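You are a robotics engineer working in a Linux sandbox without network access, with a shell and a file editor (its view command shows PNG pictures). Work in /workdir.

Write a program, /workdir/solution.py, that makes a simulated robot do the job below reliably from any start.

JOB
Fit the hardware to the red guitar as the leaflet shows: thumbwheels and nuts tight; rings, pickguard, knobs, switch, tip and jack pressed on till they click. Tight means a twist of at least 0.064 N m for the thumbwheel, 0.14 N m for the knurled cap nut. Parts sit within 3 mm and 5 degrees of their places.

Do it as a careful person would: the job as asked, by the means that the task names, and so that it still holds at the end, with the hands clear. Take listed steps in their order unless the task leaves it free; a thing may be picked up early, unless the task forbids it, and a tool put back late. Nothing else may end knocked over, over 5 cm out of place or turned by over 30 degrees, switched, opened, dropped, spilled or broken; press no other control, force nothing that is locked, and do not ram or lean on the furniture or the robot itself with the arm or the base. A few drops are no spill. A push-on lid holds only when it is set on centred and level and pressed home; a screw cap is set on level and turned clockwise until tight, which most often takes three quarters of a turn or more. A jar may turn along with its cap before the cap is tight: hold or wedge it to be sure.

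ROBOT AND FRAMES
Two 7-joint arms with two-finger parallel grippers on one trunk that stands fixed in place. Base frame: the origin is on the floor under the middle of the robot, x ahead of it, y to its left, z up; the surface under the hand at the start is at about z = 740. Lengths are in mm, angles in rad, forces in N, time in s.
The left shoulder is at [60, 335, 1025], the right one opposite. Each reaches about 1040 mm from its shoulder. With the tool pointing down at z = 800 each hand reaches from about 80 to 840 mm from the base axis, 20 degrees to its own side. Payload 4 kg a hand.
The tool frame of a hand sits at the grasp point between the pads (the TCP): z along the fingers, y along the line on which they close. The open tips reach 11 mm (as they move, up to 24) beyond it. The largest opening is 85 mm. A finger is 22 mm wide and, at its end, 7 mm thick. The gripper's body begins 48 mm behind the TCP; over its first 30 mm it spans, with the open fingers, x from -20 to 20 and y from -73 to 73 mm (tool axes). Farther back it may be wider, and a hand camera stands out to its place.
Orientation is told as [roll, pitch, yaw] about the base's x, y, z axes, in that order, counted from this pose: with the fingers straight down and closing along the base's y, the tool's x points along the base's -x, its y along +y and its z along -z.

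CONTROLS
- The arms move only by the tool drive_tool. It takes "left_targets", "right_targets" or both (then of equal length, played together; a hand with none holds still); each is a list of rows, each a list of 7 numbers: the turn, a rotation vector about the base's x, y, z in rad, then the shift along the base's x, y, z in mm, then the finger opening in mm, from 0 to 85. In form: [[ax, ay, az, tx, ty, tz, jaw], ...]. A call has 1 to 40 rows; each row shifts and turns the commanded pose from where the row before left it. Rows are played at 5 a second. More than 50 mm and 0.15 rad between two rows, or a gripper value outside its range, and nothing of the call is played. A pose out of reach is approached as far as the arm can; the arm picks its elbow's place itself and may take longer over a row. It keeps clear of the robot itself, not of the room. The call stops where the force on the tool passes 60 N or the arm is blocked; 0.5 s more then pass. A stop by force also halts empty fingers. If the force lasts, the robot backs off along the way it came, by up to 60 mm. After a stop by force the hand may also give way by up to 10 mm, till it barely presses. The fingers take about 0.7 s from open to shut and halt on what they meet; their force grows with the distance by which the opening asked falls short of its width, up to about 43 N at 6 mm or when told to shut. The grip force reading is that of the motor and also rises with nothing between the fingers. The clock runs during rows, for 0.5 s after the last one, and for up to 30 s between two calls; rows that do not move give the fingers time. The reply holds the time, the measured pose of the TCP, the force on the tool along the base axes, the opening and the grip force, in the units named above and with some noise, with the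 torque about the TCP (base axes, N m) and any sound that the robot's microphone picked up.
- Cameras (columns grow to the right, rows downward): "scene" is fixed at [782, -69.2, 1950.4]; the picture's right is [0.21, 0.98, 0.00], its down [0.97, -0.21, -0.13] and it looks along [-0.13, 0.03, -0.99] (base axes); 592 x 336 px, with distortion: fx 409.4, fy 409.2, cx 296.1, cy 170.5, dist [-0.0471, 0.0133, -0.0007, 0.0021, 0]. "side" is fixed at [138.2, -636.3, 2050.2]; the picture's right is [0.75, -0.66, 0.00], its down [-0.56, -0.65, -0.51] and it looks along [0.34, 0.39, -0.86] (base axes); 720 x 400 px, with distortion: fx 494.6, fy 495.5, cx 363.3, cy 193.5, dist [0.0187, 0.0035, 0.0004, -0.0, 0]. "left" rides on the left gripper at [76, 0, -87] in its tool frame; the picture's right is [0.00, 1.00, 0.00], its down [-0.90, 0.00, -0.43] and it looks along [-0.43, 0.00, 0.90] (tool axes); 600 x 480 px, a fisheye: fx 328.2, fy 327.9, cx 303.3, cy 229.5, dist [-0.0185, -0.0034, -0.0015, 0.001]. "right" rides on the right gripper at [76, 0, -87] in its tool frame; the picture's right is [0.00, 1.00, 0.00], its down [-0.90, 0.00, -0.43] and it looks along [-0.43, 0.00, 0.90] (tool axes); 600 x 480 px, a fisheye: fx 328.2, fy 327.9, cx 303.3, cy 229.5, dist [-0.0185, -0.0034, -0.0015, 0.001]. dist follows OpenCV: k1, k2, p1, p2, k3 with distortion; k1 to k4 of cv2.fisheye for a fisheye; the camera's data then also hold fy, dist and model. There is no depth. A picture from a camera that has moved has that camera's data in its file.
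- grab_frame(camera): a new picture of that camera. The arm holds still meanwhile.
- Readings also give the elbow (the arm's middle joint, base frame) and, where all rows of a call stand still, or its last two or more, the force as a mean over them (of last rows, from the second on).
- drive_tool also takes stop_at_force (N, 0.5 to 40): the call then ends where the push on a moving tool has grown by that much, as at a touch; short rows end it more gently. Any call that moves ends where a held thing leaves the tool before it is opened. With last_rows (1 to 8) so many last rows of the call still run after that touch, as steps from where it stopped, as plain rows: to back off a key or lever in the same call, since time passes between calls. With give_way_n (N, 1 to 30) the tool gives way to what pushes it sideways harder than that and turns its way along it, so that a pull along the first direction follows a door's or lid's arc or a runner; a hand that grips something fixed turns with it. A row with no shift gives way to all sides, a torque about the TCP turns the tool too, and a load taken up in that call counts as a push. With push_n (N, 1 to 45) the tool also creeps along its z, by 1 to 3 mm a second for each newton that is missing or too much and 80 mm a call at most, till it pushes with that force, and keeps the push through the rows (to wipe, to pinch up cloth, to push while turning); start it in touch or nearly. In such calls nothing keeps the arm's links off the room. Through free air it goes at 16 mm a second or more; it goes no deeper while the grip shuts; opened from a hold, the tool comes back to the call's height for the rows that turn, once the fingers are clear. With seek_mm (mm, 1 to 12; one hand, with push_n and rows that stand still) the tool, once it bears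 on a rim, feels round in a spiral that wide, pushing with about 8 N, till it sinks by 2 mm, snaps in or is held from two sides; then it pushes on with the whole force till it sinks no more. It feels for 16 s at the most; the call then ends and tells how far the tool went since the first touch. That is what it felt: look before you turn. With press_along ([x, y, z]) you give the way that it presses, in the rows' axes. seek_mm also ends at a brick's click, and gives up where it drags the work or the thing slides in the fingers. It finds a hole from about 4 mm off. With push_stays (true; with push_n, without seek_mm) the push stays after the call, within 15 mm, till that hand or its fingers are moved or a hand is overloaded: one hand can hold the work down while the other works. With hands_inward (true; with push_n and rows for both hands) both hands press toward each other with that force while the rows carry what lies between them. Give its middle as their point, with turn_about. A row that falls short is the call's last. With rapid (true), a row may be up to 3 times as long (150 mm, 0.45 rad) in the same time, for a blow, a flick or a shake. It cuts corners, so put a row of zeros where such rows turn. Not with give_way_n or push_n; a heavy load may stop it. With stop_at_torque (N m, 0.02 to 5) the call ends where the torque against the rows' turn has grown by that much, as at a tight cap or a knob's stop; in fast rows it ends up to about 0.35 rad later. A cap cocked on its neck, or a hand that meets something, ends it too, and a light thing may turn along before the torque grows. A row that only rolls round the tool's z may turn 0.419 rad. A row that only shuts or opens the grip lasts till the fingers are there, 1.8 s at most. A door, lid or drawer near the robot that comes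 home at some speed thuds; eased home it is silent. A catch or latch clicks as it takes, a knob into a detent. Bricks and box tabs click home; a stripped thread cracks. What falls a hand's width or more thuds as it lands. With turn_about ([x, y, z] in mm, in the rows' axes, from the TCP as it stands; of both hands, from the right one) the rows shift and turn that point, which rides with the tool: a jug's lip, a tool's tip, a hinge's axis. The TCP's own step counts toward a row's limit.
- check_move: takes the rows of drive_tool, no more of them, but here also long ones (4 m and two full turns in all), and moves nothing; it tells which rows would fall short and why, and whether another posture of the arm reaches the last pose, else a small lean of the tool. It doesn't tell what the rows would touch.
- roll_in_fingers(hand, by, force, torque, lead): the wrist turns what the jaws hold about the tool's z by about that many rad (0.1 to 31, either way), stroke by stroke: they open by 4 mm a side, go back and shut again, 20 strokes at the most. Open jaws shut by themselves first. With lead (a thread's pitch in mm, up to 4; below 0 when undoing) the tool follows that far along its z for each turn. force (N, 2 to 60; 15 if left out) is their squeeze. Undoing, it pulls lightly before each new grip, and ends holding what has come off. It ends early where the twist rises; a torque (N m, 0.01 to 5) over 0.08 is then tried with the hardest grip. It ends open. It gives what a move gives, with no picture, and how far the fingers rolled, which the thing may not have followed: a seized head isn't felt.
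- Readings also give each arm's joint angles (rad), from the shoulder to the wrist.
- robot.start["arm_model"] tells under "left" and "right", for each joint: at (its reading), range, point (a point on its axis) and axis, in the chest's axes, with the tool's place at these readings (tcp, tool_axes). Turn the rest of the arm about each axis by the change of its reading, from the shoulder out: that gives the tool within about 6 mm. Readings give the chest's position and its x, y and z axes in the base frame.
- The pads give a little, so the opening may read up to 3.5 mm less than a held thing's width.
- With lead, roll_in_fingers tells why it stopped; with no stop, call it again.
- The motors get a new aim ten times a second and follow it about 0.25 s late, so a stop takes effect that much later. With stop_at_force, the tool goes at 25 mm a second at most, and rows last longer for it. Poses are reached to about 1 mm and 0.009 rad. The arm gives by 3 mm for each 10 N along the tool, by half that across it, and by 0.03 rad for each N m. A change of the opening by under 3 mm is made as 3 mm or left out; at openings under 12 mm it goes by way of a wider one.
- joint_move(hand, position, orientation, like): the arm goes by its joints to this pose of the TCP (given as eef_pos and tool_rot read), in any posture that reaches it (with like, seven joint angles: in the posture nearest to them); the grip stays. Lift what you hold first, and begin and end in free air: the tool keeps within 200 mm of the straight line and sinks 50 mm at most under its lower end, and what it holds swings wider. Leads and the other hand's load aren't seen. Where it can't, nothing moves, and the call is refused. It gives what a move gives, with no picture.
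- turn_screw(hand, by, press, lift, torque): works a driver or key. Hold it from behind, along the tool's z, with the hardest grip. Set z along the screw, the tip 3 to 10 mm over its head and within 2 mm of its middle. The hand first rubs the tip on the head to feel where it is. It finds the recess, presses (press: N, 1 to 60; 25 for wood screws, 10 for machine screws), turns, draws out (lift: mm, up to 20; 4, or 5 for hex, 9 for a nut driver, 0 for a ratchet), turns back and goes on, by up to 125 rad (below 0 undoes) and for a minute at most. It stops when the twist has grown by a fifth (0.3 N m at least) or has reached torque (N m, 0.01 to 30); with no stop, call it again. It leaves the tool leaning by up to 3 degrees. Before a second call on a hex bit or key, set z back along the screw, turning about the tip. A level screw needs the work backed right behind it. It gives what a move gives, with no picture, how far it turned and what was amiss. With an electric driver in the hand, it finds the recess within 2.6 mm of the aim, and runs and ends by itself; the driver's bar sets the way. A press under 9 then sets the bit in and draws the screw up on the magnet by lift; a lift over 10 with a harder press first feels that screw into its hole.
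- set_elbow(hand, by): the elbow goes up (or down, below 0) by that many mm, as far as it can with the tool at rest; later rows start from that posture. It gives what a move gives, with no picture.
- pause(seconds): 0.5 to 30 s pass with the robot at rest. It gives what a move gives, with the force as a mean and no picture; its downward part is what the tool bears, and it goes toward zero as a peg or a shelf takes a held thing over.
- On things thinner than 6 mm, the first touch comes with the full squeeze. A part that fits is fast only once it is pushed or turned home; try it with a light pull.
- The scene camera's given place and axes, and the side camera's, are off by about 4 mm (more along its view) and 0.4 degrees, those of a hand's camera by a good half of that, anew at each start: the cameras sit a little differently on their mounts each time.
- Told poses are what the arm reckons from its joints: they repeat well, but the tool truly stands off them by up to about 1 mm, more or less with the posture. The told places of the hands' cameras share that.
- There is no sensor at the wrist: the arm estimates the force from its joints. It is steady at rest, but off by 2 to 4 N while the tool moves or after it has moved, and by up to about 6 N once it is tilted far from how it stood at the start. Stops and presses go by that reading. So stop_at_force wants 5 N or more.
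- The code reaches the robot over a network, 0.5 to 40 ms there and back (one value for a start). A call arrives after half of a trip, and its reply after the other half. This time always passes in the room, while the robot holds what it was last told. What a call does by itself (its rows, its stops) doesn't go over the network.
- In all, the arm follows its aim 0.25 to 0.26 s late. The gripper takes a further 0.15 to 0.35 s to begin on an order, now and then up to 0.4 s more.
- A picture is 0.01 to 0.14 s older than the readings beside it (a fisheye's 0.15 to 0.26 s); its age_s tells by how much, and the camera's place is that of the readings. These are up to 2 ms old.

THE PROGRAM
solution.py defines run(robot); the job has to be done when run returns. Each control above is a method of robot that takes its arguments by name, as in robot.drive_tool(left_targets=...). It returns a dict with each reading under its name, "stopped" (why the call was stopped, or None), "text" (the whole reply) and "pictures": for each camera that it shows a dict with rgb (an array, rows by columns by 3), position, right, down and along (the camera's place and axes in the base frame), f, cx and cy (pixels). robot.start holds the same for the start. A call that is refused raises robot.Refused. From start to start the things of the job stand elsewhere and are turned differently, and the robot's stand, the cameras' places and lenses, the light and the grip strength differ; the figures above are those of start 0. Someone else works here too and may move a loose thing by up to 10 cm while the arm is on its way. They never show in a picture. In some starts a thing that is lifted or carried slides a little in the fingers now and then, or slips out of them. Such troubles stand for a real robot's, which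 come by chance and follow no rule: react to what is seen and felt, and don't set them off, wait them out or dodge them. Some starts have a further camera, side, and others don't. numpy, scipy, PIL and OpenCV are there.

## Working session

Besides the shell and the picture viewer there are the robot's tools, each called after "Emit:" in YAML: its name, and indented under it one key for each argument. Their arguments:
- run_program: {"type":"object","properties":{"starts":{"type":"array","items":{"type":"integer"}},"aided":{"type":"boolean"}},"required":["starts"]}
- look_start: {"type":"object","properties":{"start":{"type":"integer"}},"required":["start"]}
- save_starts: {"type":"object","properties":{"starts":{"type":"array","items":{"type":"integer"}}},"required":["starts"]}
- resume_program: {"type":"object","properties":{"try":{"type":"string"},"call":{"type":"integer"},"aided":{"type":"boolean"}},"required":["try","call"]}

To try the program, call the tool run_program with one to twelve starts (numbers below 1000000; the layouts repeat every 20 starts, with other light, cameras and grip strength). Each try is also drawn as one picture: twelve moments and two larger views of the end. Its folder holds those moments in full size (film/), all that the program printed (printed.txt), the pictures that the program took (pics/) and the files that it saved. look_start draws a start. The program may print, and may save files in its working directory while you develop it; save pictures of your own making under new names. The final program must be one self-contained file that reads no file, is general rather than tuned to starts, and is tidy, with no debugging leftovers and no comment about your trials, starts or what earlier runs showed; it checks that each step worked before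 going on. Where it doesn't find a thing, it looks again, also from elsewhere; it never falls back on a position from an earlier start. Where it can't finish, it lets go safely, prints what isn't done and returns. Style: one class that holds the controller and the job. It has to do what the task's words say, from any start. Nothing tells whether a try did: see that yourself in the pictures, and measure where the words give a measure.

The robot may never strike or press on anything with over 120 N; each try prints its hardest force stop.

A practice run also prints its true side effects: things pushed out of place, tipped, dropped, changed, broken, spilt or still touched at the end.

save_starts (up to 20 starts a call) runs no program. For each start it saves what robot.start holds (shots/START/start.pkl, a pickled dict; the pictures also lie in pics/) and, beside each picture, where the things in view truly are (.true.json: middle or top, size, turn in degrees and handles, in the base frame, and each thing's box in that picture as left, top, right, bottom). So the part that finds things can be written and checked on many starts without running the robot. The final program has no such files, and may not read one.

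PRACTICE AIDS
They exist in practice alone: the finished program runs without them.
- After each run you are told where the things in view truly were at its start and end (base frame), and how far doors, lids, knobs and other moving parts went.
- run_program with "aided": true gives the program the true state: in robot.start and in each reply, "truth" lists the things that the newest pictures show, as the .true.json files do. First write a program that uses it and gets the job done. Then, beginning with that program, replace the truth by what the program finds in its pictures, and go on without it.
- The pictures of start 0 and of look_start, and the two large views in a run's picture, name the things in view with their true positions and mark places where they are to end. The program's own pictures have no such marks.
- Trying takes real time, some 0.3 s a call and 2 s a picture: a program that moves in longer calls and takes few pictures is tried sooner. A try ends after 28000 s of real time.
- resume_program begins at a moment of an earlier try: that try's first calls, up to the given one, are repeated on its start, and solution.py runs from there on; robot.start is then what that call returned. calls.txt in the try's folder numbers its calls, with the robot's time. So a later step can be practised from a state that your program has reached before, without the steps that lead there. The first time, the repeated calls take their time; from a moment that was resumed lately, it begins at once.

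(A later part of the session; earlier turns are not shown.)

```bash
cd /workdir && sed -n 420,570p src/f_job.py; cat src/e_plan.py
```

```text
        self.ease()
        self.load = None
        for _ in range(8):
            self.hear(self.robot.roll_in_fingers(hand=self.hand, by=min(25.0, 2 * PI * max(to_go, 0) / PITCH + 6),
                                                 force=15, torque=fits.torque, lead=PITCH))
            self.aim, self.jaw = self.pose(), self.width()
            to_go -= PITCH * float(self.state.get("fingers rolled", 0)) / (2 * PI)
            stopped = self.state["stopped"] or ""
            stops += ("twist" in stopped or "too hard" in stopped) and to_go < 1
            if stops == 2 or to_go < -4 or "nothing" in stopped:
                break
            self.move(tool(seat[:3, 3] + (rise + max(to_go, 0)) * UP, lean_and_spin(self.aim)[1]), step=5)
        self.move(shifted(self.aim, 30 * UP), step=10, settle=0)
        return stops == 2

    def press_home(self, step):
        """Presses harder and harder till the part clicks: in the grip, and failing that with the fingertips."""
        for force in (14, 20, 26, 32):
            if not self.clicked:
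                self.push(force)
        self.let_go(7)
        if not self.clicked:
            opening, seat = FITS[step.name].click, self.seat(step)
            top = seat[2, 3] + SHAPES[step.name].skin[:, 2].max() + fingertip(opening)
            self.move(frame((*self.aim[:2, 3], top + 12), self.aim[:3, :3]), step=10)
            self.grip(opening)
            self.move(shifted(self.aim, -40 * UP), step=2, settle=0, stop_at_force=7)
            for force in (20, 30, 40):
                if not self.clicked:
                    self.push(force)
            self.ease()
            self.move(shifted(self.aim, 30 * UP), step=10, settle=0)
        return self.clicked

    def confirm(self, step, released, fast):
        """Checks in pictures that a part sits on its seat, and enters it on the map."""
        repeats = KINDS[step.name].repeats
        turned = level(0, 0, 0, round(yaw_of(inverse(self.seat(step)) @ released) / repeats) * repeats if repeats else 0)
        self.grip(85)
        views = []
        for heading in (None, PI / 2, -PI / 2) if fast else ():
            views.append(self.look() if heading is None else self.look_at(self.seat(step)[:3, 3], heading, 150))
            self.sight_guitar(views[-1], [(SHAPES[step.name], self.seat(step))])
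            seat = self.seat(step) @ turned
            shape = above(SHAPES[step.name], self.guitar[2, 3] - seat[2, 3] - 0.2)
            pose, share = fit(shape, seat, views, (0.02, 0.02, 0.02 if repeats else 0.001, 1, 1, 1), (6, 4, 3, 2, 2),
                              self.things(near=seat[:3, 3]))
            self.report = (share, (inverse(seat) @ pose)[:3, 3], tilt_of(inverse(seat) @ pose))
            if share > 0.25 and length(pose[:3, 3] - seat[:3, 3]) < 2.2 and tilt_of(pose) < 0.07:
                self.loose = [thing for thing in self.loose if not self.on_guitar(thing)]
                self.fitted.append(SimpleNamespace(name=step.name, pose=inverse(self.guitar) @ seat))
                return
        self.enter(step.name, released)
        raise RuntimeError("it does not sit on its seat" if fast else "it did not come fast")

    # Moving

    def pose(self):
        turned = Rotation.from_euler("xyz", self.state[f"{self.hand}_tool_rot"]).as_matrix()
        return frame(self.state[f"{self.hand}_eef_pos"], turned @ POINTING_DOWN)

    def width(self):
        return float(np.clip(self.state[f"{self.hand}_grip_width"], 0, 85.3))

    def twist(self):
        return PI - self.state[f"{self.hand}_joint angles"][6]

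    def hear(self, reply):
        self.state = reply
        self.clicked |= any(sound in str(reply.get("heard")) for sound in ("snap", "click"))

    def twisted(self, by):
        """Whether the elbow stands more than some angle off the side on which the plans count on it."""
        return abs(wrap(self.state[f"{self.hand}_joint angles"][2] + SWIVEL)) > by

    def use(self, hand):
        """Makes a hand the working one; the other waits at its side."""
        if self.hand and (hand != self.hand or self.twisted(1.5)):
            self.park()
        if hand != self.hand:
            self.hand, self.jaw = hand, 85.0
            self.aim = self.pose()

    def park(self):
        """Takes the working hand to its side, and its arm into a plain posture."""
        place, yaw = [330, 560 * SIDE[self.hand], 1000], 1.5 * SIDE[self.hand]
        if self.cells is None:
            self.move(tool(place, yaw))
        else:
            self.travel(tool(place, yaw))
        if self.twisted(0.4):
            with suppress(self.robot.Refused):
                self.hear(self.robot.joint_move(hand=self.hand, position=place, orientation=[0, 0, yaw], like=PARKED))
            self.aim = self.pose()

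    def move(self, pose, jaw=None, step=48, settle=2, **options):
        """Takes the working hand straight to a pose and lets it settle there for some rows."""
        self.jaw = float(np.clip(self.jaw if jaw is None else jaw, 0, 85))
        poses = [*way_between(self.hand, self.aim, pose, self.twist(), step), *[pose] * settle]
        rows = [[*map(float, turn_of(b @ inverse(a))), *map(float, (b - a)[:3, 3]), self.jaw]
                for a, b in zip(poses, poses[1:])]
        for first in range(0, len(rows), 40):
            self.hear(self.robot.drive_tool(**{f"{self.hand}_targets": rows[first:first + 40]}, **options))
            if self.state["stopped"]:
                break
        astray = length((self.pose() - pose)[:3, 3]) + 50 * length(turn_of(self.pose() @ inverse(pose)))
        self.aim = self.pose() if self.state["stopped"] or "push_n" in options or astray > 4 else pose
        if self.load and (self.width() < 1.5 or "left the tool" in (self.state["stopped"] or "")):
            self.load, self.last_seen = None, np.r_[self.aim[:2, 3], TABLE + BOARD]
            raise RuntimeError("it slipped out of the fingers")
        if self.state["stopped"] and not options:
            raise RuntimeError(f"the arm {self.state['stopped']}")

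    def grip(self, opening):
        self.move(self.aim, opening, settle=3)

    def push(self, force, **options):
        self.move(self.aim, settle=6, push_n=force, press_along=[0, 0, -1], **options)

    def ease(self):
        """Draws the commanded pose back by as much as the arm gives under its push."""
        push = self.state[f"{self.hand}_contact_force"][2]
        if push > 2:
            self.move(shifted(self.aim, GIVE * push * UP), settle=1)
            self.aim = self.pose()

    def travel(self, goal):
        """Takes the working hand to a pose over all that is in the way; an empty hand arrives wide open."""
        width = round(self.width())
        points = np.vstack(hand_points(width, width) + (carry(self.load.held, SHAPES[self.load.name].skin),)
                           if self.load else hand_points(85, 0))
        corners = plan_route(self.hand, self.aim, goal, self.twist(), self.scene(), points)
        step = 28 if self.load else 48
        for number, corner in enumerate(corners):
            if length(corner - self.aim) > 0.01 and length(corner - goal) > 0.01:
                self.move(corner, step=step, settle=0)
            if number == 0 and not self.load and self.jaw < 85:
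                self.move(self.aim, 85, settle=0)
        for _ in range(3):
            self.move(goal, step=step)
            if self.aim is goal:
                return
        raise RuntimeError("the arm does not get there")


def run(robot):
    GuitarJob(robot).run()


# Planning. A scene holds cells over the table with the heights of all that stands on them.

def scene_of(cells, heights):
    def widened(by):
        return cv2.dilate(np.maximum(heights, TABLE), round_patch(2 * round(by / cells.step) + 1))
    return SimpleNamespace(cells=cells, heights=heights, near=widened(2), wide=widened(6))


def stamp(heights, cells, solids, pose):
    """Raises the heights to the tops of some solids; one that slopes is taken slice by slice."""
    for solid in solids:
        corners = carry(pose, solid.corners)
        for z in np.unique(np.r_[np.arange(corners[:, 2].min(), corners[:, 2].max(), 3), corners[:, 2].max()]):
            upper = corners[corners[:, 2] > z - 3]
            outline = cv2.convexHull(upper[:, :2].astype(np.float32))[:, 0]
            low = np.maximum((outline.min(0) - cells.low) // cells.step, 0).astype(int)
            window = heights[low[0]:low[0] + 100, low[1]:low[1] + 100]
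            local = SimpleNamespace(low=cells.low + low * cells.step, step=cells.step)
            if window.size:
                np.maximum(window, fill(np.full(window.shape, -np.inf, np.float32), local, outline, z), out=window)


@lru_cache
def hand_points(opening, closed):
    """Points on the pads, all along their way from an opening to a narrower one, and on the rest of the hand."""
    rim = np.array([(x, -z) for side in (1, -1) for x, z in (
        (2 * side, 0), (6 * side, 0), (9.5 * side, 1.5), (11 * side, 5), (11 * side, 12), (11 * side, 22))])
    fingers = [(x, side * y, z + fingertip(max(2 * y - 13, closed)))
               for y in np.linspace(closed / 2 + 1, opening / 2 + 6.5, 4) for side in (1, -1) for x, z in rim]
    fingers += [(x, side * (opening / 2 + out), fingertip(opening) - back)
                for x in (-8, 0, 8) for side in (1, -1) for out, back in ((10, 6), (14, 14), (15, 25))]
    body = linkage(opening)[2:]
    body = [s for s in body if s.high > 8] + [
        prism(oblong(44, 84), -100, -64), prism(circle(90, corners=12), -310, -104),
        prism(oblong(26, 40, -43), -125, -84), prism(oblong(34, 30, 82), -118, -84),
        prism(oblong(40, 96, 62), -175, -130)]
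    return np.array(fingers), np.vstack([np.vstack([s.corners, edge_points(s, 22)[:, :3]]) for s in body])


def placed(poses, points):
    return points @ np.swapaxes(poses[..., :3, :3], -1, -2) + poses[..., None, :3, 3]


def room(scene, poses, points, wide=False):
    """How far points that ride with some poses stay above the scene."""
    points = placed(poses, points)
    return (points[..., 2] - look_up(scene.wide if wide else scene.near, scene.cells, points)).min(-1)


def hand_room(scene, poses, opening, closed, wide=False):
    fingers, body = hand_points(round(opening), round(closed))
    return np.minimum(room(scene, poses, fingers, wide), room(scene, poses, body, True) - 5)


def orientations(yaws, pitches, rolls=(0.0,)):
    return np.array([level(0, 0, 0, yaw) @ frame(axes=turn((roll, 0, 0))) @ tool((0, 0, 0), 0, pitch)
                     for yaw in yaws for pitch in pitches for roll in rolls])


def moved_to(poses, places):
    poses = np.broadcast_to(poses, np.broadcast_shapes(poses.shape, (*places.shape[:-1], 4, 4))).copy()
    poses[..., :3, 3] = places
    return poses


def all_round(count):
    return np.arange(count) * 2 * PI / count


def squeezed(hold, pose, hand_pose):
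    """A part's pose in the tool frame once the pads have turned it to their faces and brought it to the middle."""
    held = inverse(hand_pose) @ pose
    if hold.across is None:
        swing = least_turn(held[:3, 2], unit(held[:3, 2] * (1, 0, 1)))
    else:
        swing = least_turn(held[:3, hold.across], np.array([0, np.sign(held[1, hold.across]), 0]))
    middle = carry(held, hold.middle)
    return frame(middle * (1, 0, 1), turn(swing)) @ frame(-middle) @ held


def closing_yaws(hold, pose):
    """The yaws at which a hand closes squarely on a part."""
    if hold.across is None and tilt_of(pose) % (PI - 0.3) < 0.3:
        return all_round(36)
    line = pose[:3, hold.across] if hold.across is not None else np.cross(UP, pose[:3, 2])
    return np.arctan2(line[1], line[0]) + np.array([PI / 2, -PI / 2])


def seatings(hand, name, held, seat, scene):
    """Hand poses that bring a held part to its seat, and what each costs."""
    repeats, width = KINDS[name].repeats, KINDS[name].grips[0].width
    turns = np.arange(0, 2 * PI - 0.01, repeats or PI / 18)
    poses = np.array([seat @ level(0, 0, 0, yaw) @ inverse(held) for yaw in turns])
    raised = poses + frame((0, 0, 4)) - np.eye(4)
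    blocked = np.where(hand_room(scene, raised, width + 7, width) < 0, np.inf, 0)
    return poses, strain(hand, poses, 50) + blocked + 0.3 * (hand_room(scene, raised, width + 7, width, True) < 0)


def plan_fitting(hand, name, pose, seat, scene):
    """The best grasp with which a hand takes an upright part straight to its seat, or None.

    Without a pose, it only tells whether the hand can reach the seat."""
    hold, plans = KINDS[name].grips[0], []
    for pitch in (0,) if FITS[name].torque else (0, -0.2, 0.2):
        rise = KINDS[name].tips + 6 * abs(np.sin(pitch)) + 5 * (1 - np.cos(pitch))
        lowest = np.r_[hold.middle[:2], rise]
        for yaw in closing_yaws(hold, np.eye(4))[:1 if hold.across is None else 2]:
            inward = tool(lowest, yaw, pitch) @ frame((0, 0, -fingertip(hold.width)))
            cost = seatings(hand, name, inverse(inward), seat, scene)[1].min() + 4 * abs(pitch)
            if pose is None:
                plans.append(SimpleNamespace(cost=cost))
                continue
            turns = all_round(36) if hold.across is None else [0.0]
            poses = np.array([pose @ level(0, 0, 0, by) @ inward for by in turns])
            for spare in (14, 8):
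                opening = min(hold.width + spare, 85)
                costs = cost + strain(hand, poses, 70) + 0.1 * (14 - spare) + tightness(scene, poses, opening, hold.width)
                plans.append(SimpleNamespace(cost=costs.min(), hand=hand, hold=hold, opening=opening, width=hold.width,
                                             grasp=inverse(pose) @ poses[costs.argmin()]))
    return min((plan for plan in plans if np.isfinite(plan.cost)), key=lambda plan: plan.cost, default=None)


def tightness(scene, poses, opening, closed):
    """What it costs that a grasp comes close to other things; infinite if it would touch them."""
    return (np.where(hand_room(scene, poses, opening, closed) < 0.7, np.inf, 0)
            + 0.5 * (hand_room(scene, poses, opening, closed, True) < 0.7))


def grasps(hand, hold, pose, scene, askew):
    """Hand poses that could take a part as it lies, with their openings and costs, the best of each orientation."""
    yaws = closing_yaws(hold, pose)
    if len(yaws) == 2:
        yaws = (yaws[:, None] + ((0, -0.2, 0.2, -0.4, 0.4) if askew else (0,))).ravel()
    else:
        yaws = yaws[::2]
    slope = 0 if hold.across is None else min(abs(np.arcsin(np.clip(pose[2, hold.across], -1, 1))), 0.5)
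    rolls = {0, *((slope, -slope) if slope > 0.05 else ()), *((0.17, -0.17) if askew else ())}
    turned = orientations(yaws, np.radians(np.arange(-60, 51, 7.5)), sorted(rolls))
    line = turned[:, :3, 1] @ pose[:3, 2 if hold.across is None else hold.across]
    off = np.abs(np.arcsin(line)) if hold.across is None else np.arccos(np.minimum(np.abs(line), 1))
    tip, middle = fingertip(hold.width), carry(pose, hold.middle)
    bites = np.array([(x, 0, tip - z) for x in (0, -3, 3, -6, 6, -9, 9) for z in np.arange(-3, 12, 1.5)])
    for axes, skew in zip(turned, off):
        poses = moved_to(axes, middle - bites @ axes[:3, :3].T)
        if skew > 0.5 or np.isinf(strain(hand, poses[5], 70)):
            continue
        x, _, z = np.moveaxis(bites[:, None] + (carry(pose, hold.patch) - middle) @ axes[:3, :3], -1, 0)
        corner = np.stack([np.abs(x) - 6, z - tip + 5])
        depth = 5 - np.linalg.norm(np.maximum(corner, 0), axis=0) - np.minimum(corner.max(0), 0)
        cover = np.clip((depth - 0.5) / 2.5, 0, 1).mean(1)
        clear = placed(inverse(pose) @ poses, hand_points(round(hold.width), round(hold.width))[0])[..., 2].min(1)
        keep = (cover > 0.3) & (clear > hold.above)
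        if keep.any():
            costs = 2.5 * (1 - cover) + 0.03 * np.abs(bites[:, 0]) + 3 * skew + 0.5 * tilt_of(axes @ frame(
                axes=POINTING_DOWN)) ** 2 + strain(hand, poses[5], 70)
            yield poses[keep], costs[keep], hold.width + 30 * np.tan(skew)


def plan_moves(hand, name, pose, scene, lean, askew):
    """Grasps, the best first, with which a hand can take a part and set it down on a flat top at some tilt."""
    shape, plans = SHAPES[name], []
    for rank, hold in enumerate(KINDS[name].grips):
        for poses, costs, width in grasps(hand, hold, pose, scene, askew):
            held = np.array([squeezed(hold, pose, p) for p in poses[:1]])[0]
            rest = laid_down(name, held, lean)
            if rest is None:
                continue
            helds = moved_to(held, held[:3, 3] - (poses[:, :3, 3] - poses[0, :3, 3]) @ poses[0, :3, :3])
            puts = rest @ np.linalg.inv(helds)
            fingers, body = hand_points(round(hold.width + 8), round(hold.width))
            drops = np.maximum(1.2 - placed(puts, fingers)[..., 2].min(1), 0)
            if placed(puts[0], body)[:, 2].min() < 8:
                continue
            costs = costs + np.where(drops > 4, np.inf, 0.3 * drops) + 0.4 * rank + 0.5 * tilt_of(
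                puts[0] @ frame(axes=POINTING_DOWN)) ** 2
            for spare in (14, 8):
                opening = min(width + spare, 85)
                total = costs + 0.1 * (14 - spare) + tightness(scene, poses, opening, hold.width)
                best = total.argmin()
                if np.isfinite(total[best]):
                    plans.append(SimpleNamespace(
                        cost=total[best], hand=hand, hold=hold, opening=opening, width=width,
                        grasp=inverse(pose) @ poses[best], held=helds[best], rest=shifted(rest, drops[best] * UP)))
    return sorted(plans, key=lambda plan: plan.cost)


def laid_down(name, held, lean):
    """How a held part lies at a tilt on a flat top at the origin with the closing line level, or None."""
    line = held[1, :3]
    if lean and abs(line[2]) > 0.1:
        return None
    choices = [frame(axes=turn(side * lean * line)) for side in (1, -1)]
    rest = min(choices, key=lambda choice: (choice @ inverse(held))[2, 2])
    if KINDS[name].repeats and 0 < lean < PI and abs(line[1]) < 0.9:
        return None
    skin = carry(rest, SHAPES[name].skin)
    return shifted(rest, -np.r_[carry(rest, SHAPES[name].middle)[:2], skin[:, 2].min()])


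def spots(hand, name, hold, held, rest, scene, near, helper):
    """Free, flat places, the best first, where a hand can set a part down within easy reach of a helper hand."""
    cells, width = scene.cells, hold.width
    places = np.dstack([cells.places, scene.heights])[5::10, 5::10].reshape(-1, 3)
    places = places[np.isin(places[:, 2], (TABLE, TABLE + BOARD, TABLE + BODY))]
    away = np.linalg.norm(places[:, :2] - (60, 335 * SIDE[helper]), axis=1)
    places, away = places[(away > 330) & (away < 715)], away[(away > 330) & (away < 715)]
    outline = cv2.convexHull(carry(rest, SHAPES[name].skin)[:, :2].astype(np.float32))[:, 0]
    rim = along_outline(outline, 5)[0]
    turns = np.array([level(0, 0, 0, yaw) for yaw in all_round(24)])
    frames = moved_to(turns, places[:, None]).reshape(-1, 4, 4)
    costs = np.repeat(0.002 * np.linalg.norm(places - near, axis=1) + 0.5 * ((away - 520) / 190) ** 4
                      + 0.5 * (places[:, 2] == TABLE + BODY), len(turns))
    costs += strain(hand, frames @ rest @ inverse(held), 70)
    for margin, cost in ((-6, np.inf), (0, np.inf), (6, np.inf), (12, np.inf), (20, 0.3), (28, 0.2), (38, 0.1)):
        frames, costs = frames[np.isfinite(costs)], costs[np.isfinite(costs)]
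        points = placed(frames, np.pad(rim + margin * unit(rim), ((0, 0), (0, 1))))
        costs += np.where((look_up(scene.heights, cells, points) != points[..., 2]).any(1), cost, 0)
    order = np.argsort(costs)[:1500]
    poses, costs = frames[order] @ rest, costs[order]
    costs += tightness(scene, poses @ inverse(held), width + 10, width)
    return [poses[i] for i in np.argsort(costs) if np.isfinite(costs[i])]


def best_fitting(name, pose, seat, scene):
    """The best plan of either hand to fit a part as it lies, or None."""
    if tilt_of(pose) > 0.01:
        return None
    plans = [plan_fitting(hand, name, pose, seat, scene) for hand in SIDE]
    return min(filter(None, plans), key=lambda plan: plan.cost - 0.001 * SIDE[plan.hand] * pose[1, 3], default=None)


def plan_staging(name, pose, seat, scene, skip):
    """A grasp and a place that bring a part closer to being fitted: upright if may be, else less overturned."""
    fitters = [(plan.cost, hand) for hand in SIDE if (plan := plan_fitting(hand, name, None, seat, scene))]
    hands = sorted(SIDE, key=lambda hand: -SIDE[hand] * pose[1, 3])
    leans = [lean for lean in KINDS[name].lies if lean < tilt_of(pose) + 0.45]
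    for lean in leans:
        for askew in (False, True):
            for hand in hands:
                helpers = [hand] if lean else [h for cost, h in sorted((c + 1.5 * (h != hand), h) for c, h in fitters)]
                plans = plan_moves(hand, name, pose, scene, lean, askew)
                for plan in (plans[skip % len(plans):] + plans)[:min(len(plans), 4)] if plans else ():
                    for helper in helpers + [hand] * (hand not in helpers):
                        for plan.spot in spots(hand, name, plan.hold, plan.held, plan.rest, scene, pose[:3, 3], helper)[:60:6]:
                            if helper not in helpers or leads_on(helper, name, plan.spot, seat, scene):
                                return plan
    return None


def leads_on(hand, name, pose, seat, scene):
    """Whether a hand could go on with a part that lies so."""
    tilt = tilt_of(pose)
    if tilt < 0.01:
        return bool(plan_fitting(hand, name, pose, seat, scene))
    return any(plan_moves(hand, name, pose, scene, lean, False) for lean in KINDS[name].lies if lean < tilt - 0.45)


def within_reach(hand, poses):
    far, bend, _ = posture(hand, poses)
    return bool(np.all((far > 280) & (far < 728) & (bend < 2.0)))


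def plan_route(hand, start, goal, twist, scene, points):
    """The corners of a low way between two poses on which some points that ride with the hand pass over all things."""
    routes = []
    for limit in (np.inf, 700, 620, 540, 460, 380):
        first, second = (shifted(pose, (min(limit - pose[0, 3], 0), 0, 0)) for pose in (start, goal))
        poses = np.vstack([way_between(hand, a, b, twist, 20) for a, b in ((start, first), (first, second), (second, goal))])
        lowest = placed(poses, points)[..., 2].min(1)
        height = (poses[:, 2, 3] + np.maximum(15 - room(scene, poses, points, True), TABLE + BODY + 12 - lowest)).max()
        poses[:, 2, 3] = np.maximum(poses[:, 2, 3], height)
        detour = length(first - start) + length(second - goal)
        corners = [shifted(pose, max(height - pose[2, 3], 0) * UP) for pose in (start, first, second, goal)]
        routes.append((height + 0.2 * detour + 300 * (not within_reach(hand, poses)), corners))
        if routes[-1][0] < TABLE + 130:
            break
    return min(routes, key=lambda route: route[0])[1]


def plan_view(hand, point, heading, distance, mount, scene):
    """A hand pose from which its camera sees a point from about a heading and a distance, or None."""
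    wanted = np.array([0.55 * np.cos(heading), 0.55 * np.sin(heading), 0.835])
    turned = orientations(all_round(24), (-0.5, -0.25, 0, 0.25, 0.5))
    poses, costs = [], []
    for angle in (0.0, 0.22, 0.45):
        back = turned[:, :3, :3] @ (np.sin(angle), 0, -np.cos(angle))
        line = point + back[:, None] * np.arange(20, 121, 20)[:, None]
        hidden = (line[..., 2] < look_up(scene.heights, scene.cells, line)).any(1)
        for further in (0, 25, 60, 110):
            poses.append(moved_to(turned, point + (distance + further) * back - turned[:, :3, :3] @ mount[:3, 3]))
            costs.append(3 * np.linalg.norm(back - wanted, axis=1) + 0.015 * further + 2 * hidden + 0.6 * abs(angle - 0.3)
                         + turned[:, 2, 2] + strain(hand, poses[-1], 30))
    poses, costs = np.vstack(poses), np.concatenate(costs)
    for batch in np.array_split(np.argsort(costs), 24):
        free = np.isfinite(costs[batch]) & (hand_room(scene, poses[batch], 85, 85, True) > 14)
        if free.any():
            return poses[batch[free.argmax()]]
    return None
```

```bash
cd /workdir && cat src/c_parts.py src/d_arm.py
```

```text
# The things of the job. A part's frame stands in the middle of its underside. The guitar's lies on its top,
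# with x toward the tail and y toward the long horn.

TABLE = 740.0
BOARD = 8.0
BODY = 44.0
HOLLOW = 18.0


def disc(diameter, low, high, paint, bevel=(0, 0), x=0.0, y=0.0):
    return prism(circle(diameter, x, y, 24 if diameter > 8 else 12), low, high, paint, bevel)


def dot(diameter, z, paint, x=0.0, y=0.0, facing=1):
    return circle(diameter, x, y, 12), z, facing, paint


def pickup_model(wide, paint, rows):
    return model([prism(oblong(wide - 0.4, 69.5, radii=1.5), 0, 30, paint, (1.2, 1.2))],
                 [dot(4.8, 30.2, "steel", x, 10.2 * (i - 2.5)) for x in rows for i in range(6)], 2.5)


def bores(diameter, top, places):
    return [dot(diameter, z, "bore", 0, y, facing) for y in places for z, facing in ((top, 1), (0, -1))]


SHAPES = {
    "thumbwheel": model([disc(17.8, 0, 8, "steel", (0.8, 0.8))], bores(5.4, 8, [0]), 1.5),
    "saddle bridge": model(
        [prism(oblong(13.6, 89.6), 0, 10.4, "gold")]
        + [prism(oblong(6, 8, 0, 10 * (i - 2.5)), 10.4, 13.6, "steel", (0, 0.7)) for i in range(6)],
        bores(5.9, 10.4, (-37, 37))),
    "tailpiece bar": model(
        [prism(oblong(18.8, 105.6), 0, 12, "gold"), prism(oblong(17, 57, radii=1.5), 12, 16.5, "gold", (0, 1.5))],
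        bores(7.1, 12, (-41, 41))),
    "cap nut": model([disc(20.8, 0, 14, "gold", (0.5, 1.2))], [dot(6.5, 0, "bore", facing=-1)], 1.5),
    "twin-coil pickup": pickup_model(38, "black", (-9, 9)),
    "slim pickup": pickup_model(18, "cream", (0,)),
    "covered pickup": pickup_model(38, "gold", (-9, 9)),
    "pickup ring": model(
        [prism(oblong(47, 90, radii=1), 0, 7.5, "cream", hole=oblong(39.4, 71.5))],
        [dot(3.9, 7.5, "gold", x, y) for x in (-18.2, 18.2) for y in (-40.7, 40.7)], 2.5),
    "pickguard": model(
        [prism(rounded([(-51.2, 17), (-59.2, -11.8), (-41.2, -32.6), (30, -32.6), (56.1, -6), (56.2, 17)],
                       (2, 5, 12, 15, 5, 2)), 9, 11.5, "cream")] + [disc(14, 0, 9, "cream", x=x) for x in (-36.5, 36.5)],
        [dot(6, 11.5, "gold", x) for x in (-36.5, 36.5)], 2.5),
    "control plate": model(
        [prism(oblong(149.4, 31.6, radii=(15.7, 15.7, 7.4, 7.4)), 14, 17, "gold")]
        + [disc(d, low, high, paint, x=x) for x in (-50, 0, 50)
           for d, low, high, paint in ((23, 0, 14, "mirror"), (12.3, 17, 20, "steel"), (6, 20, 32.5, "steel"))],
        spacing=2.5),
    "control knob": model([disc(21.6, 0, 17, "black", (0.5, 1.5))],
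                          [dot(14, 17.3, "gold"), dot(6.5, 0, "bore", facing=-1)], 1.5),
    "jack": model([disc(18.4, 0, 16, "mirror"), disc(29.8, 16, 18.3, "gold"), disc(16.8, 18.3, 27.4, "gold")],
                  [dot(5.8, 27.4, "bore")], 1.5),
    "switch": model([disc(20.4, 0, 16, "mirror"), disc(33.9, 16, 19, "cream"), disc(15.6, 19, 28, "gold"),
                     disc(4, 28, 39, "steel", (0, 0.7))], spacing=1.5),
    "switch tip": model([disc(12.6, 0, 20, "orange", (0.3, 3.5))], [dot(4.6, 0, "bore", facing=-1)], 1.2),
}


def grip(width, across, low, high, middle=0.0, above=-np.inf):
    """Faces to hold a part by: across its x (0) or y (1) or round (None), with the pads no lower than above."""
    patch = np.array([(0.0, middle, z) for z in np.linspace(low, high, 9)])
    if across is not None:
        patch = np.vstack([patch + along * np.eye(3)[1 - across] for along in (-7, 0, 7)])
    return SimpleNamespace(width=width, across=across, patch=patch, middle=patch.mean(0), above=above)


def kind(count, repeats, lies, tips, *grips):
    """repeats is the turn after which a part looks the same, lies the tilts at which it may have fallen over.

    It is fitted with the first of its grips, the fingertips as high above its underside as tips says."""
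    return SimpleNamespace(count=count, repeats=repeats, lies=(0,) + lies, tips=tips, grips=grips)


ANY_WAY = (PI / 2, PI)
BY_ENDS = grip(69.5, 1, 2, 28)
TWO_FACED = "thumbwheel"  # looks the same upside down, but then slides past the thread of its post
KINDS = {
    "thumbwheel": kind(2, 0, ANY_WAY, 1.7, grip(17.8, None, 0.5, 7.5)),
    "saddle bridge": kind(1, PI, ANY_WAY, 2.5, grip(13.6, 0, 0, 10.4)),
    "tailpiece bar": kind(1, PI, ANY_WAY, 2.5, grip(18.8, 0, 0, 12)),
    "cap nut": kind(2, 0, ANY_WAY, 6.5, grip(20.8, None, 0.5, 13)),
    "twin-coil pickup": kind(1, PI, ANY_WAY, 20.5, grip(37.6, 0, 10, 29), BY_ENDS),
    "slim pickup": kind(1, PI, ANY_WAY, 20.5, grip(17.6, 0, 10, 29), BY_ENDS),
    "covered pickup": kind(1, PI, ANY_WAY, 20.5, grip(37.6, 0, 10, 29), BY_ENDS),
    "pickup ring": kind(2, PI, (PI,), 1.7, grip(47, 0, 0, 7.5)),
    "pickguard": kind(1, 2 * PI, (PI,), 5, grip(49.6, 1, 9, 11.5, -7.8)),
    "control plate": kind(1, 2 * PI, (), 12, grip(31.6, 1, 14, 17), grip(6, None, 21, 32, above=21)),
    "control knob": kind(3, 0, ANY_WAY, 5, grip(21.6, None, 0.5, 15.5)),
    "jack": kind(1, 0, (1.23, 2.19, PI), 19.7, grip(16.8, None, 19, 27.4, above=19.3), grip(29.8, None, 16, 18.3)),
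    "switch": kind(1, 0, (1.17, 2.21), 20.4, grip(15.6, None, 20, 28, above=20), grip(33.9, None, 16, 19)),
    "switch tip": kind(1, 0, ANY_WAY, 6, grip(12.6, None, 3, 17)),
}



def fitting(entry, rest, torque=0.0, click=None):
    """How a part goes on: it engages at entry and comes to rest at rest, both above its seat.

    Then it is screwed down to a torque, or pressed till it clicks; click is the opening at which the
    fingertips can press on it from above."""
    return SimpleNamespace(entry=entry, rest=rest, torque=torque, click=click)


FITS = {
    "thumbwheel": fitting(22.8, 2.8, torque=0.14),
    "saddle bridge": fitting(14.8, 0),
    "tailpiece bar": fitting(20, 0),
    "cap nut": fitting(8, 6.2, torque=0.22),
    "twin-coil pickup": fitting(18, 0),
    "slim pickup": fitting(18, 0),
    "covered pickup": fitting(18, 0),
    "pickup ring": fitting(12, 0.3, click=41),
    "pickguard": fitting(6, 1.3, click=0),
    "control plate": fitting(14, 2),
    "control knob": fitting(10.5, 1, click=0),
    "jack": fitting(16, 1.2, click=0),
    "switch": fitting(16, 1.2, click=17),
    "switch tip": fitting(11, 1, click=0),
}
PITCH = 1.0


def step(name, x, y, z, on=None):
    """A part's seat on the guitar, or on a part that was fitted before it."""
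    return SimpleNamespace(name=name, seat=level(x, y, z), on=on)


STEPS = [
    step("thumbwheel", 70, 37, 0), step("thumbwheel", 70, -37, 0),
    step("saddle bridge", 70, 0, 8),
    step("tailpiece bar", 116, 0, 0),
    step("cap nut", 116, 41, 12), step("cap nut", 116, -41, 12),
    step("covered pickup", -90, 0, -18), step("slim pickup", -35, 0, -18), step("twin-coil pickup", 20, 0, -18),
    step("pickup ring", -90, 0, 0), step("pickup ring", 20, 0, 0),
    step("pickguard", -72.5, -77, 0),
    step("control plate", 88, -111, -14),
    *(step("control knob", x, 0, 22, "control plate") for x in (-50, 0, 50)),
    step("jack", 170, -40, -16), step("switch", -130, 92, -16),
    step("switch tip", 0, 0, 28, "switch"),
]

CAVITIES = {
    "covered pickup": oblong(39.2, 71.2, -90, 0, 1.9),
    "slim pickup": oblong(19.2, 71.2, -35, 0, 1.9),
    "twin-coil pickup": oblong(39.2, 71.2, 20, 0, 1.9),
    "control plate": oblong(125.1, 25.2, 88, -111, (12.5, 12.5, 6.2, 6.2)),
    "switch": oblong(21.6, 21.6, -130, 92, (10.7, 10.7, 5.2, 5.2)),
    "jack": oblong(19.6, 19.6, 170, -40, (9.7, 9.7, 5.2, 5.2)),
}
NECK_POCKET = oblong(64, 62, -147, 0)
POSTS = [disc(d, 0, high, "gold", (0, 1), x, side * y)
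         for d, high, x, y in ((5.1, 22.8, 70, 37), (5.9, 20, 116, 41)) for side in (1, -1)]
PEGS = [disc(4.8, 0, 6, "gold", (0, 0.7), x, -77) for x in (-109, -36)]
GUITAR_OUTLINE = np.array([
    (-208, 92), (-203, 108), (-185, 120), (-160, 129), (-130, 132), (-100, 129), (-65, 119), (-35, 114), (-5, 119),
    (20, 132), (50, 149), (80, 158), (105, 159), (135, 150), (160, 132), (182, 101), (196, 60), (204, 10),
    (204, -30), (199, -70), (187, -107), (165, -137), (135, -155), (100, -160), (70, -156), (40, -145), (0, -127),
    (-40, -118), (-80, -123), (-120, -128), (-150, -124), (-168, -112), (-173, -95), (-166, -73), (-156, -52),
    (-170, -30), (-172, 28), (-173, 53), (-183, 63), (-200, 75)], float)


def guitar_model(covered=()):
    """The edges of the bare body that stay in sight while the named parts cover their cavities."""
    return model(POSTS + PEGS, [(outline, 0, 1, None) for name, outline in CAVITIES.items() if name not in covered], 2.5)


# The gripper, in the tool frame

SIDEWAYS = frame(axes=[[1, 0, 0], [0, 0, -1], [0, 1, 0]])
EDGEWAYS = frame(axes=[[0, 0, 1], [1, 0, 0], [0, 1, 0]])


def fingertip(opening):
    """How far the fingers reach beyond the tool's centre point at an opening."""
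    return np.sqrt(56.8 ** 2 - (opening / 2 - 5.5) ** 2) - 32


def pads(opening):
    outline = oblong(22, 37.5, 0, fingertip(opening) - 18.75, (0, 5, 5, 0))
    return [prism(outline, y, y + 6.55, "black", at=SIDEWAYS) for y in (opening / 2, -opening / 2 - 6.55)]


def linkage(opening):
    """Solids that enclose the gripper behind its pads."""
    y, z = opening / 2, fingertip(opening)
    profiles = [
        (8, [(y + 6, z - 5), (y + 10, z - 6), (y + 14, z - 14), (y + 15, z - 40), (y + 6, z - 40)]),
        (14, [(y + 1, z - 38), (y + 9, z - 37), (y + 30, z - 43), (y + 34, z - 52), (y + 1, z - 52)]),
        (20, [(y + 3, z - 53), (y + 15, z - 53), (22, -77), (6, -77)]),
        (14, [(y + 20, z - 45), (y + 33, z - 46), (74, z - 72), (72, -95), (20, -95)]),
    ]
    solids = [prism(oblong(62, 84), -80, -64), prism(circle(90, corners=12), -150, -80)]
    for half, profile in profiles:
        for side in (1, -1):
            outline = cv2.convexHull((np.array(profile) * (side, 1)).astype(np.float32))[:, 0].astype(float)
            solids.append(prism(outline, -half, half, at=EDGEWAYS))
    return solids


def gripper_shade(view, hand_pose, opening):
    """Marks the pixels of a hand camera's view that neither the gripper nor the picture's rim spoils."""
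    rows, columns = view.clear.shape
    clear = np.zeros((rows, columns), np.uint8)
    cv2.circle(clear, tuple(int(c) for c in view.centre), int(view.focal[0] * 0.99), 1, -1)
    cv2.rectangle(clear, (0, 0), (columns - 1, rows - 1), 0, 3)
    for solid in pads(opening) + linkage(opening):
        rim = along_outline(solid.outline, 3)[0]
        points = np.vstack([carry(solid.at, np.c_[rim, np.full(len(rim), z)])
                            for z in np.linspace(solid.low, solid.high, 5)] + [solid.corners])
        points = carry(hand_pose, points)
        points = points[carry(view.into, points)[:, 2] > 3]
        if len(points):
            cv2.fillConvexPoly(clear, cv2.convexHull(np.round(project(view, points)).astype(np.int32)), 0)
    view.clear = cv2.erode(clear, np.ones((5, 5), np.uint8))


def camera_mount(views, told, opening):
    """Where a hand's camera truly sits, from the finger pads in several of its pictures."""
    view = SimpleNamespace(**vars(views[0]))
    view.image = np.median([v.image for v in views], 0).astype(np.float32)
    view.clear = np.ones_like(view.clear)
    place_view(view, told)
    shape = model(pads(opening), spacing=1.5)
    shape.edges[:, 12] = 0
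    shape.edges = shape.edges[shape.edges[:, 2] > fingertip(opening) - 34]
    lever = np.eye(6)
    lever[3:, :3] = np.cross(told[:3, 3] - shape.middle, np.eye(3)).T
    spread = lever @ np.diag(np.repeat([0.004, 3.0], 3) ** 2) @ lever.T
    error, share = max((fit(shape, frame((x, y, 0)), [view, view], spread, (8, 5, 3, 2, 2), expected=np.eye(4))
                        for x in (-4, 0, 4) for y in (-3, 0, 3)), key=lambda result: result[1])
    return inverse(error) @ told, share


# The arms

GIVE = 0.3  # mm for each newton of push
SWIVEL = 0.72  # how far the upper arm is turned to hold the elbow outward
PARKED = [-1.3, 0.23, -SWIVEL, 1.82, 0.16, 1.16, 2.17]


def lean_and_spin(pose):
    """A tool's orientation as a lean from pointing down and a spin about its own axis."""
    lean = least_turn(-UP, pose[:3, 2])
    return lean, yaw_of(turn(-lean) @ pose[:3, :3] @ POINTING_DOWN)


def posture(hand, poses):
    """The shoulder's distance from the wrist, the wrist's bend and its twist that tool poses call for."""
    side, upper, fore = SIDE[hand], 421.0, 314.0
    wrist = poses[..., :3, 3] - 309.5 * poses[..., :3, 2] - (60, 335 * side, 1025)
    x, y, z = np.moveaxis(wrist, -1, 0)
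    far = np.linalg.norm(wrist, axis=-1)
    bend = np.arccos(np.clip((far ** 2 - upper ** 2 - fore ** 2) / (2 * upper * fore), -1, 1))
    aside = fore * np.sin(bend) * np.sin(SWIVEL)
    out = np.sqrt(np.maximum(x * x + y * y - aside ** 2, 1))
    polar = np.arctan2(out, z) - np.arctan2(fore * np.sin(bend) * np.cos(SWIVEL), upper + fore * np.cos(bend))
    heading = np.arctan2(y, x) + side * np.arctan2(aside, out)
    elbow = upper * np.stack([np.sin(polar) * np.cos(heading), np.sin(polar) * np.sin(heading), np.cos(polar)], -1)
    x, y, z = np.moveaxis(np.einsum("...i,...ij->...j", unit(wrist - elbow), poses[..., :3, :3]), -1, 0)
    return far, np.arccos(z), (-side * np.arctan2(y, -x)) % (2 * PI)


def strain(hand, poses, rise=0.0):
    """How awkward tool poses are for an arm, also when they are raised by rise; infinite where it can't take them."""
    worst = 0.0
    for z in {0.0, rise}:
        far, bend, twist = posture(hand, poses + frame((0, 0, z)) - np.eye(4))
        loads = np.abs([(far - 510) / (212 if z else 208), (bend - 1.12) / 0.8, (twist - PI) / (PI - 0.35)])
        worst = np.maximum(worst, np.where(loads.max(0) < 1, 0.4 * np.sum(loads ** 6, 0), np.inf))
    return worst


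def way_between(hand, start, end, twist, step):
    """Poses from start to end that spin the tool whichever way its wrist, now at twist, allows."""
    (lean, spin), (last_lean, last_spin) = lean_and_spin(start), lean_and_spin(end)

    def poses(count, by):
        return np.array([frame(start[:3, 3] + t * (end[:3, 3] - start[:3, 3]),
                               turn(lean + t * (last_lean - lean)) @ turn((0, 0, spin + t * by)) @ POINTING_DOWN)
                         for t in np.linspace(0, 1, count + 1)])

    by, far = wrap(last_spin - spin), length(end[:3, 3] - start[:3, 3])
    twists = np.unwrap(posture(hand, poses(8, by))[2])
    reached = twist + twists[-1] - twists[0]
    if abs(reached - PI) > PI + 0.1 and np.hypot(*(end - start)[:2, 3]) + 200 * abs(by) > 25:
        by += np.sign(PI - reached) * 2 * PI * SIDE[hand]
    way = poses(16, by)
    turned = 16 * max(length(turn_of(b @ inverse(a))) for a, b in zip(way, way[1:]))
    return poses(int(np.ceil(max(far / step, turned / 0.14, 1))), by)
```

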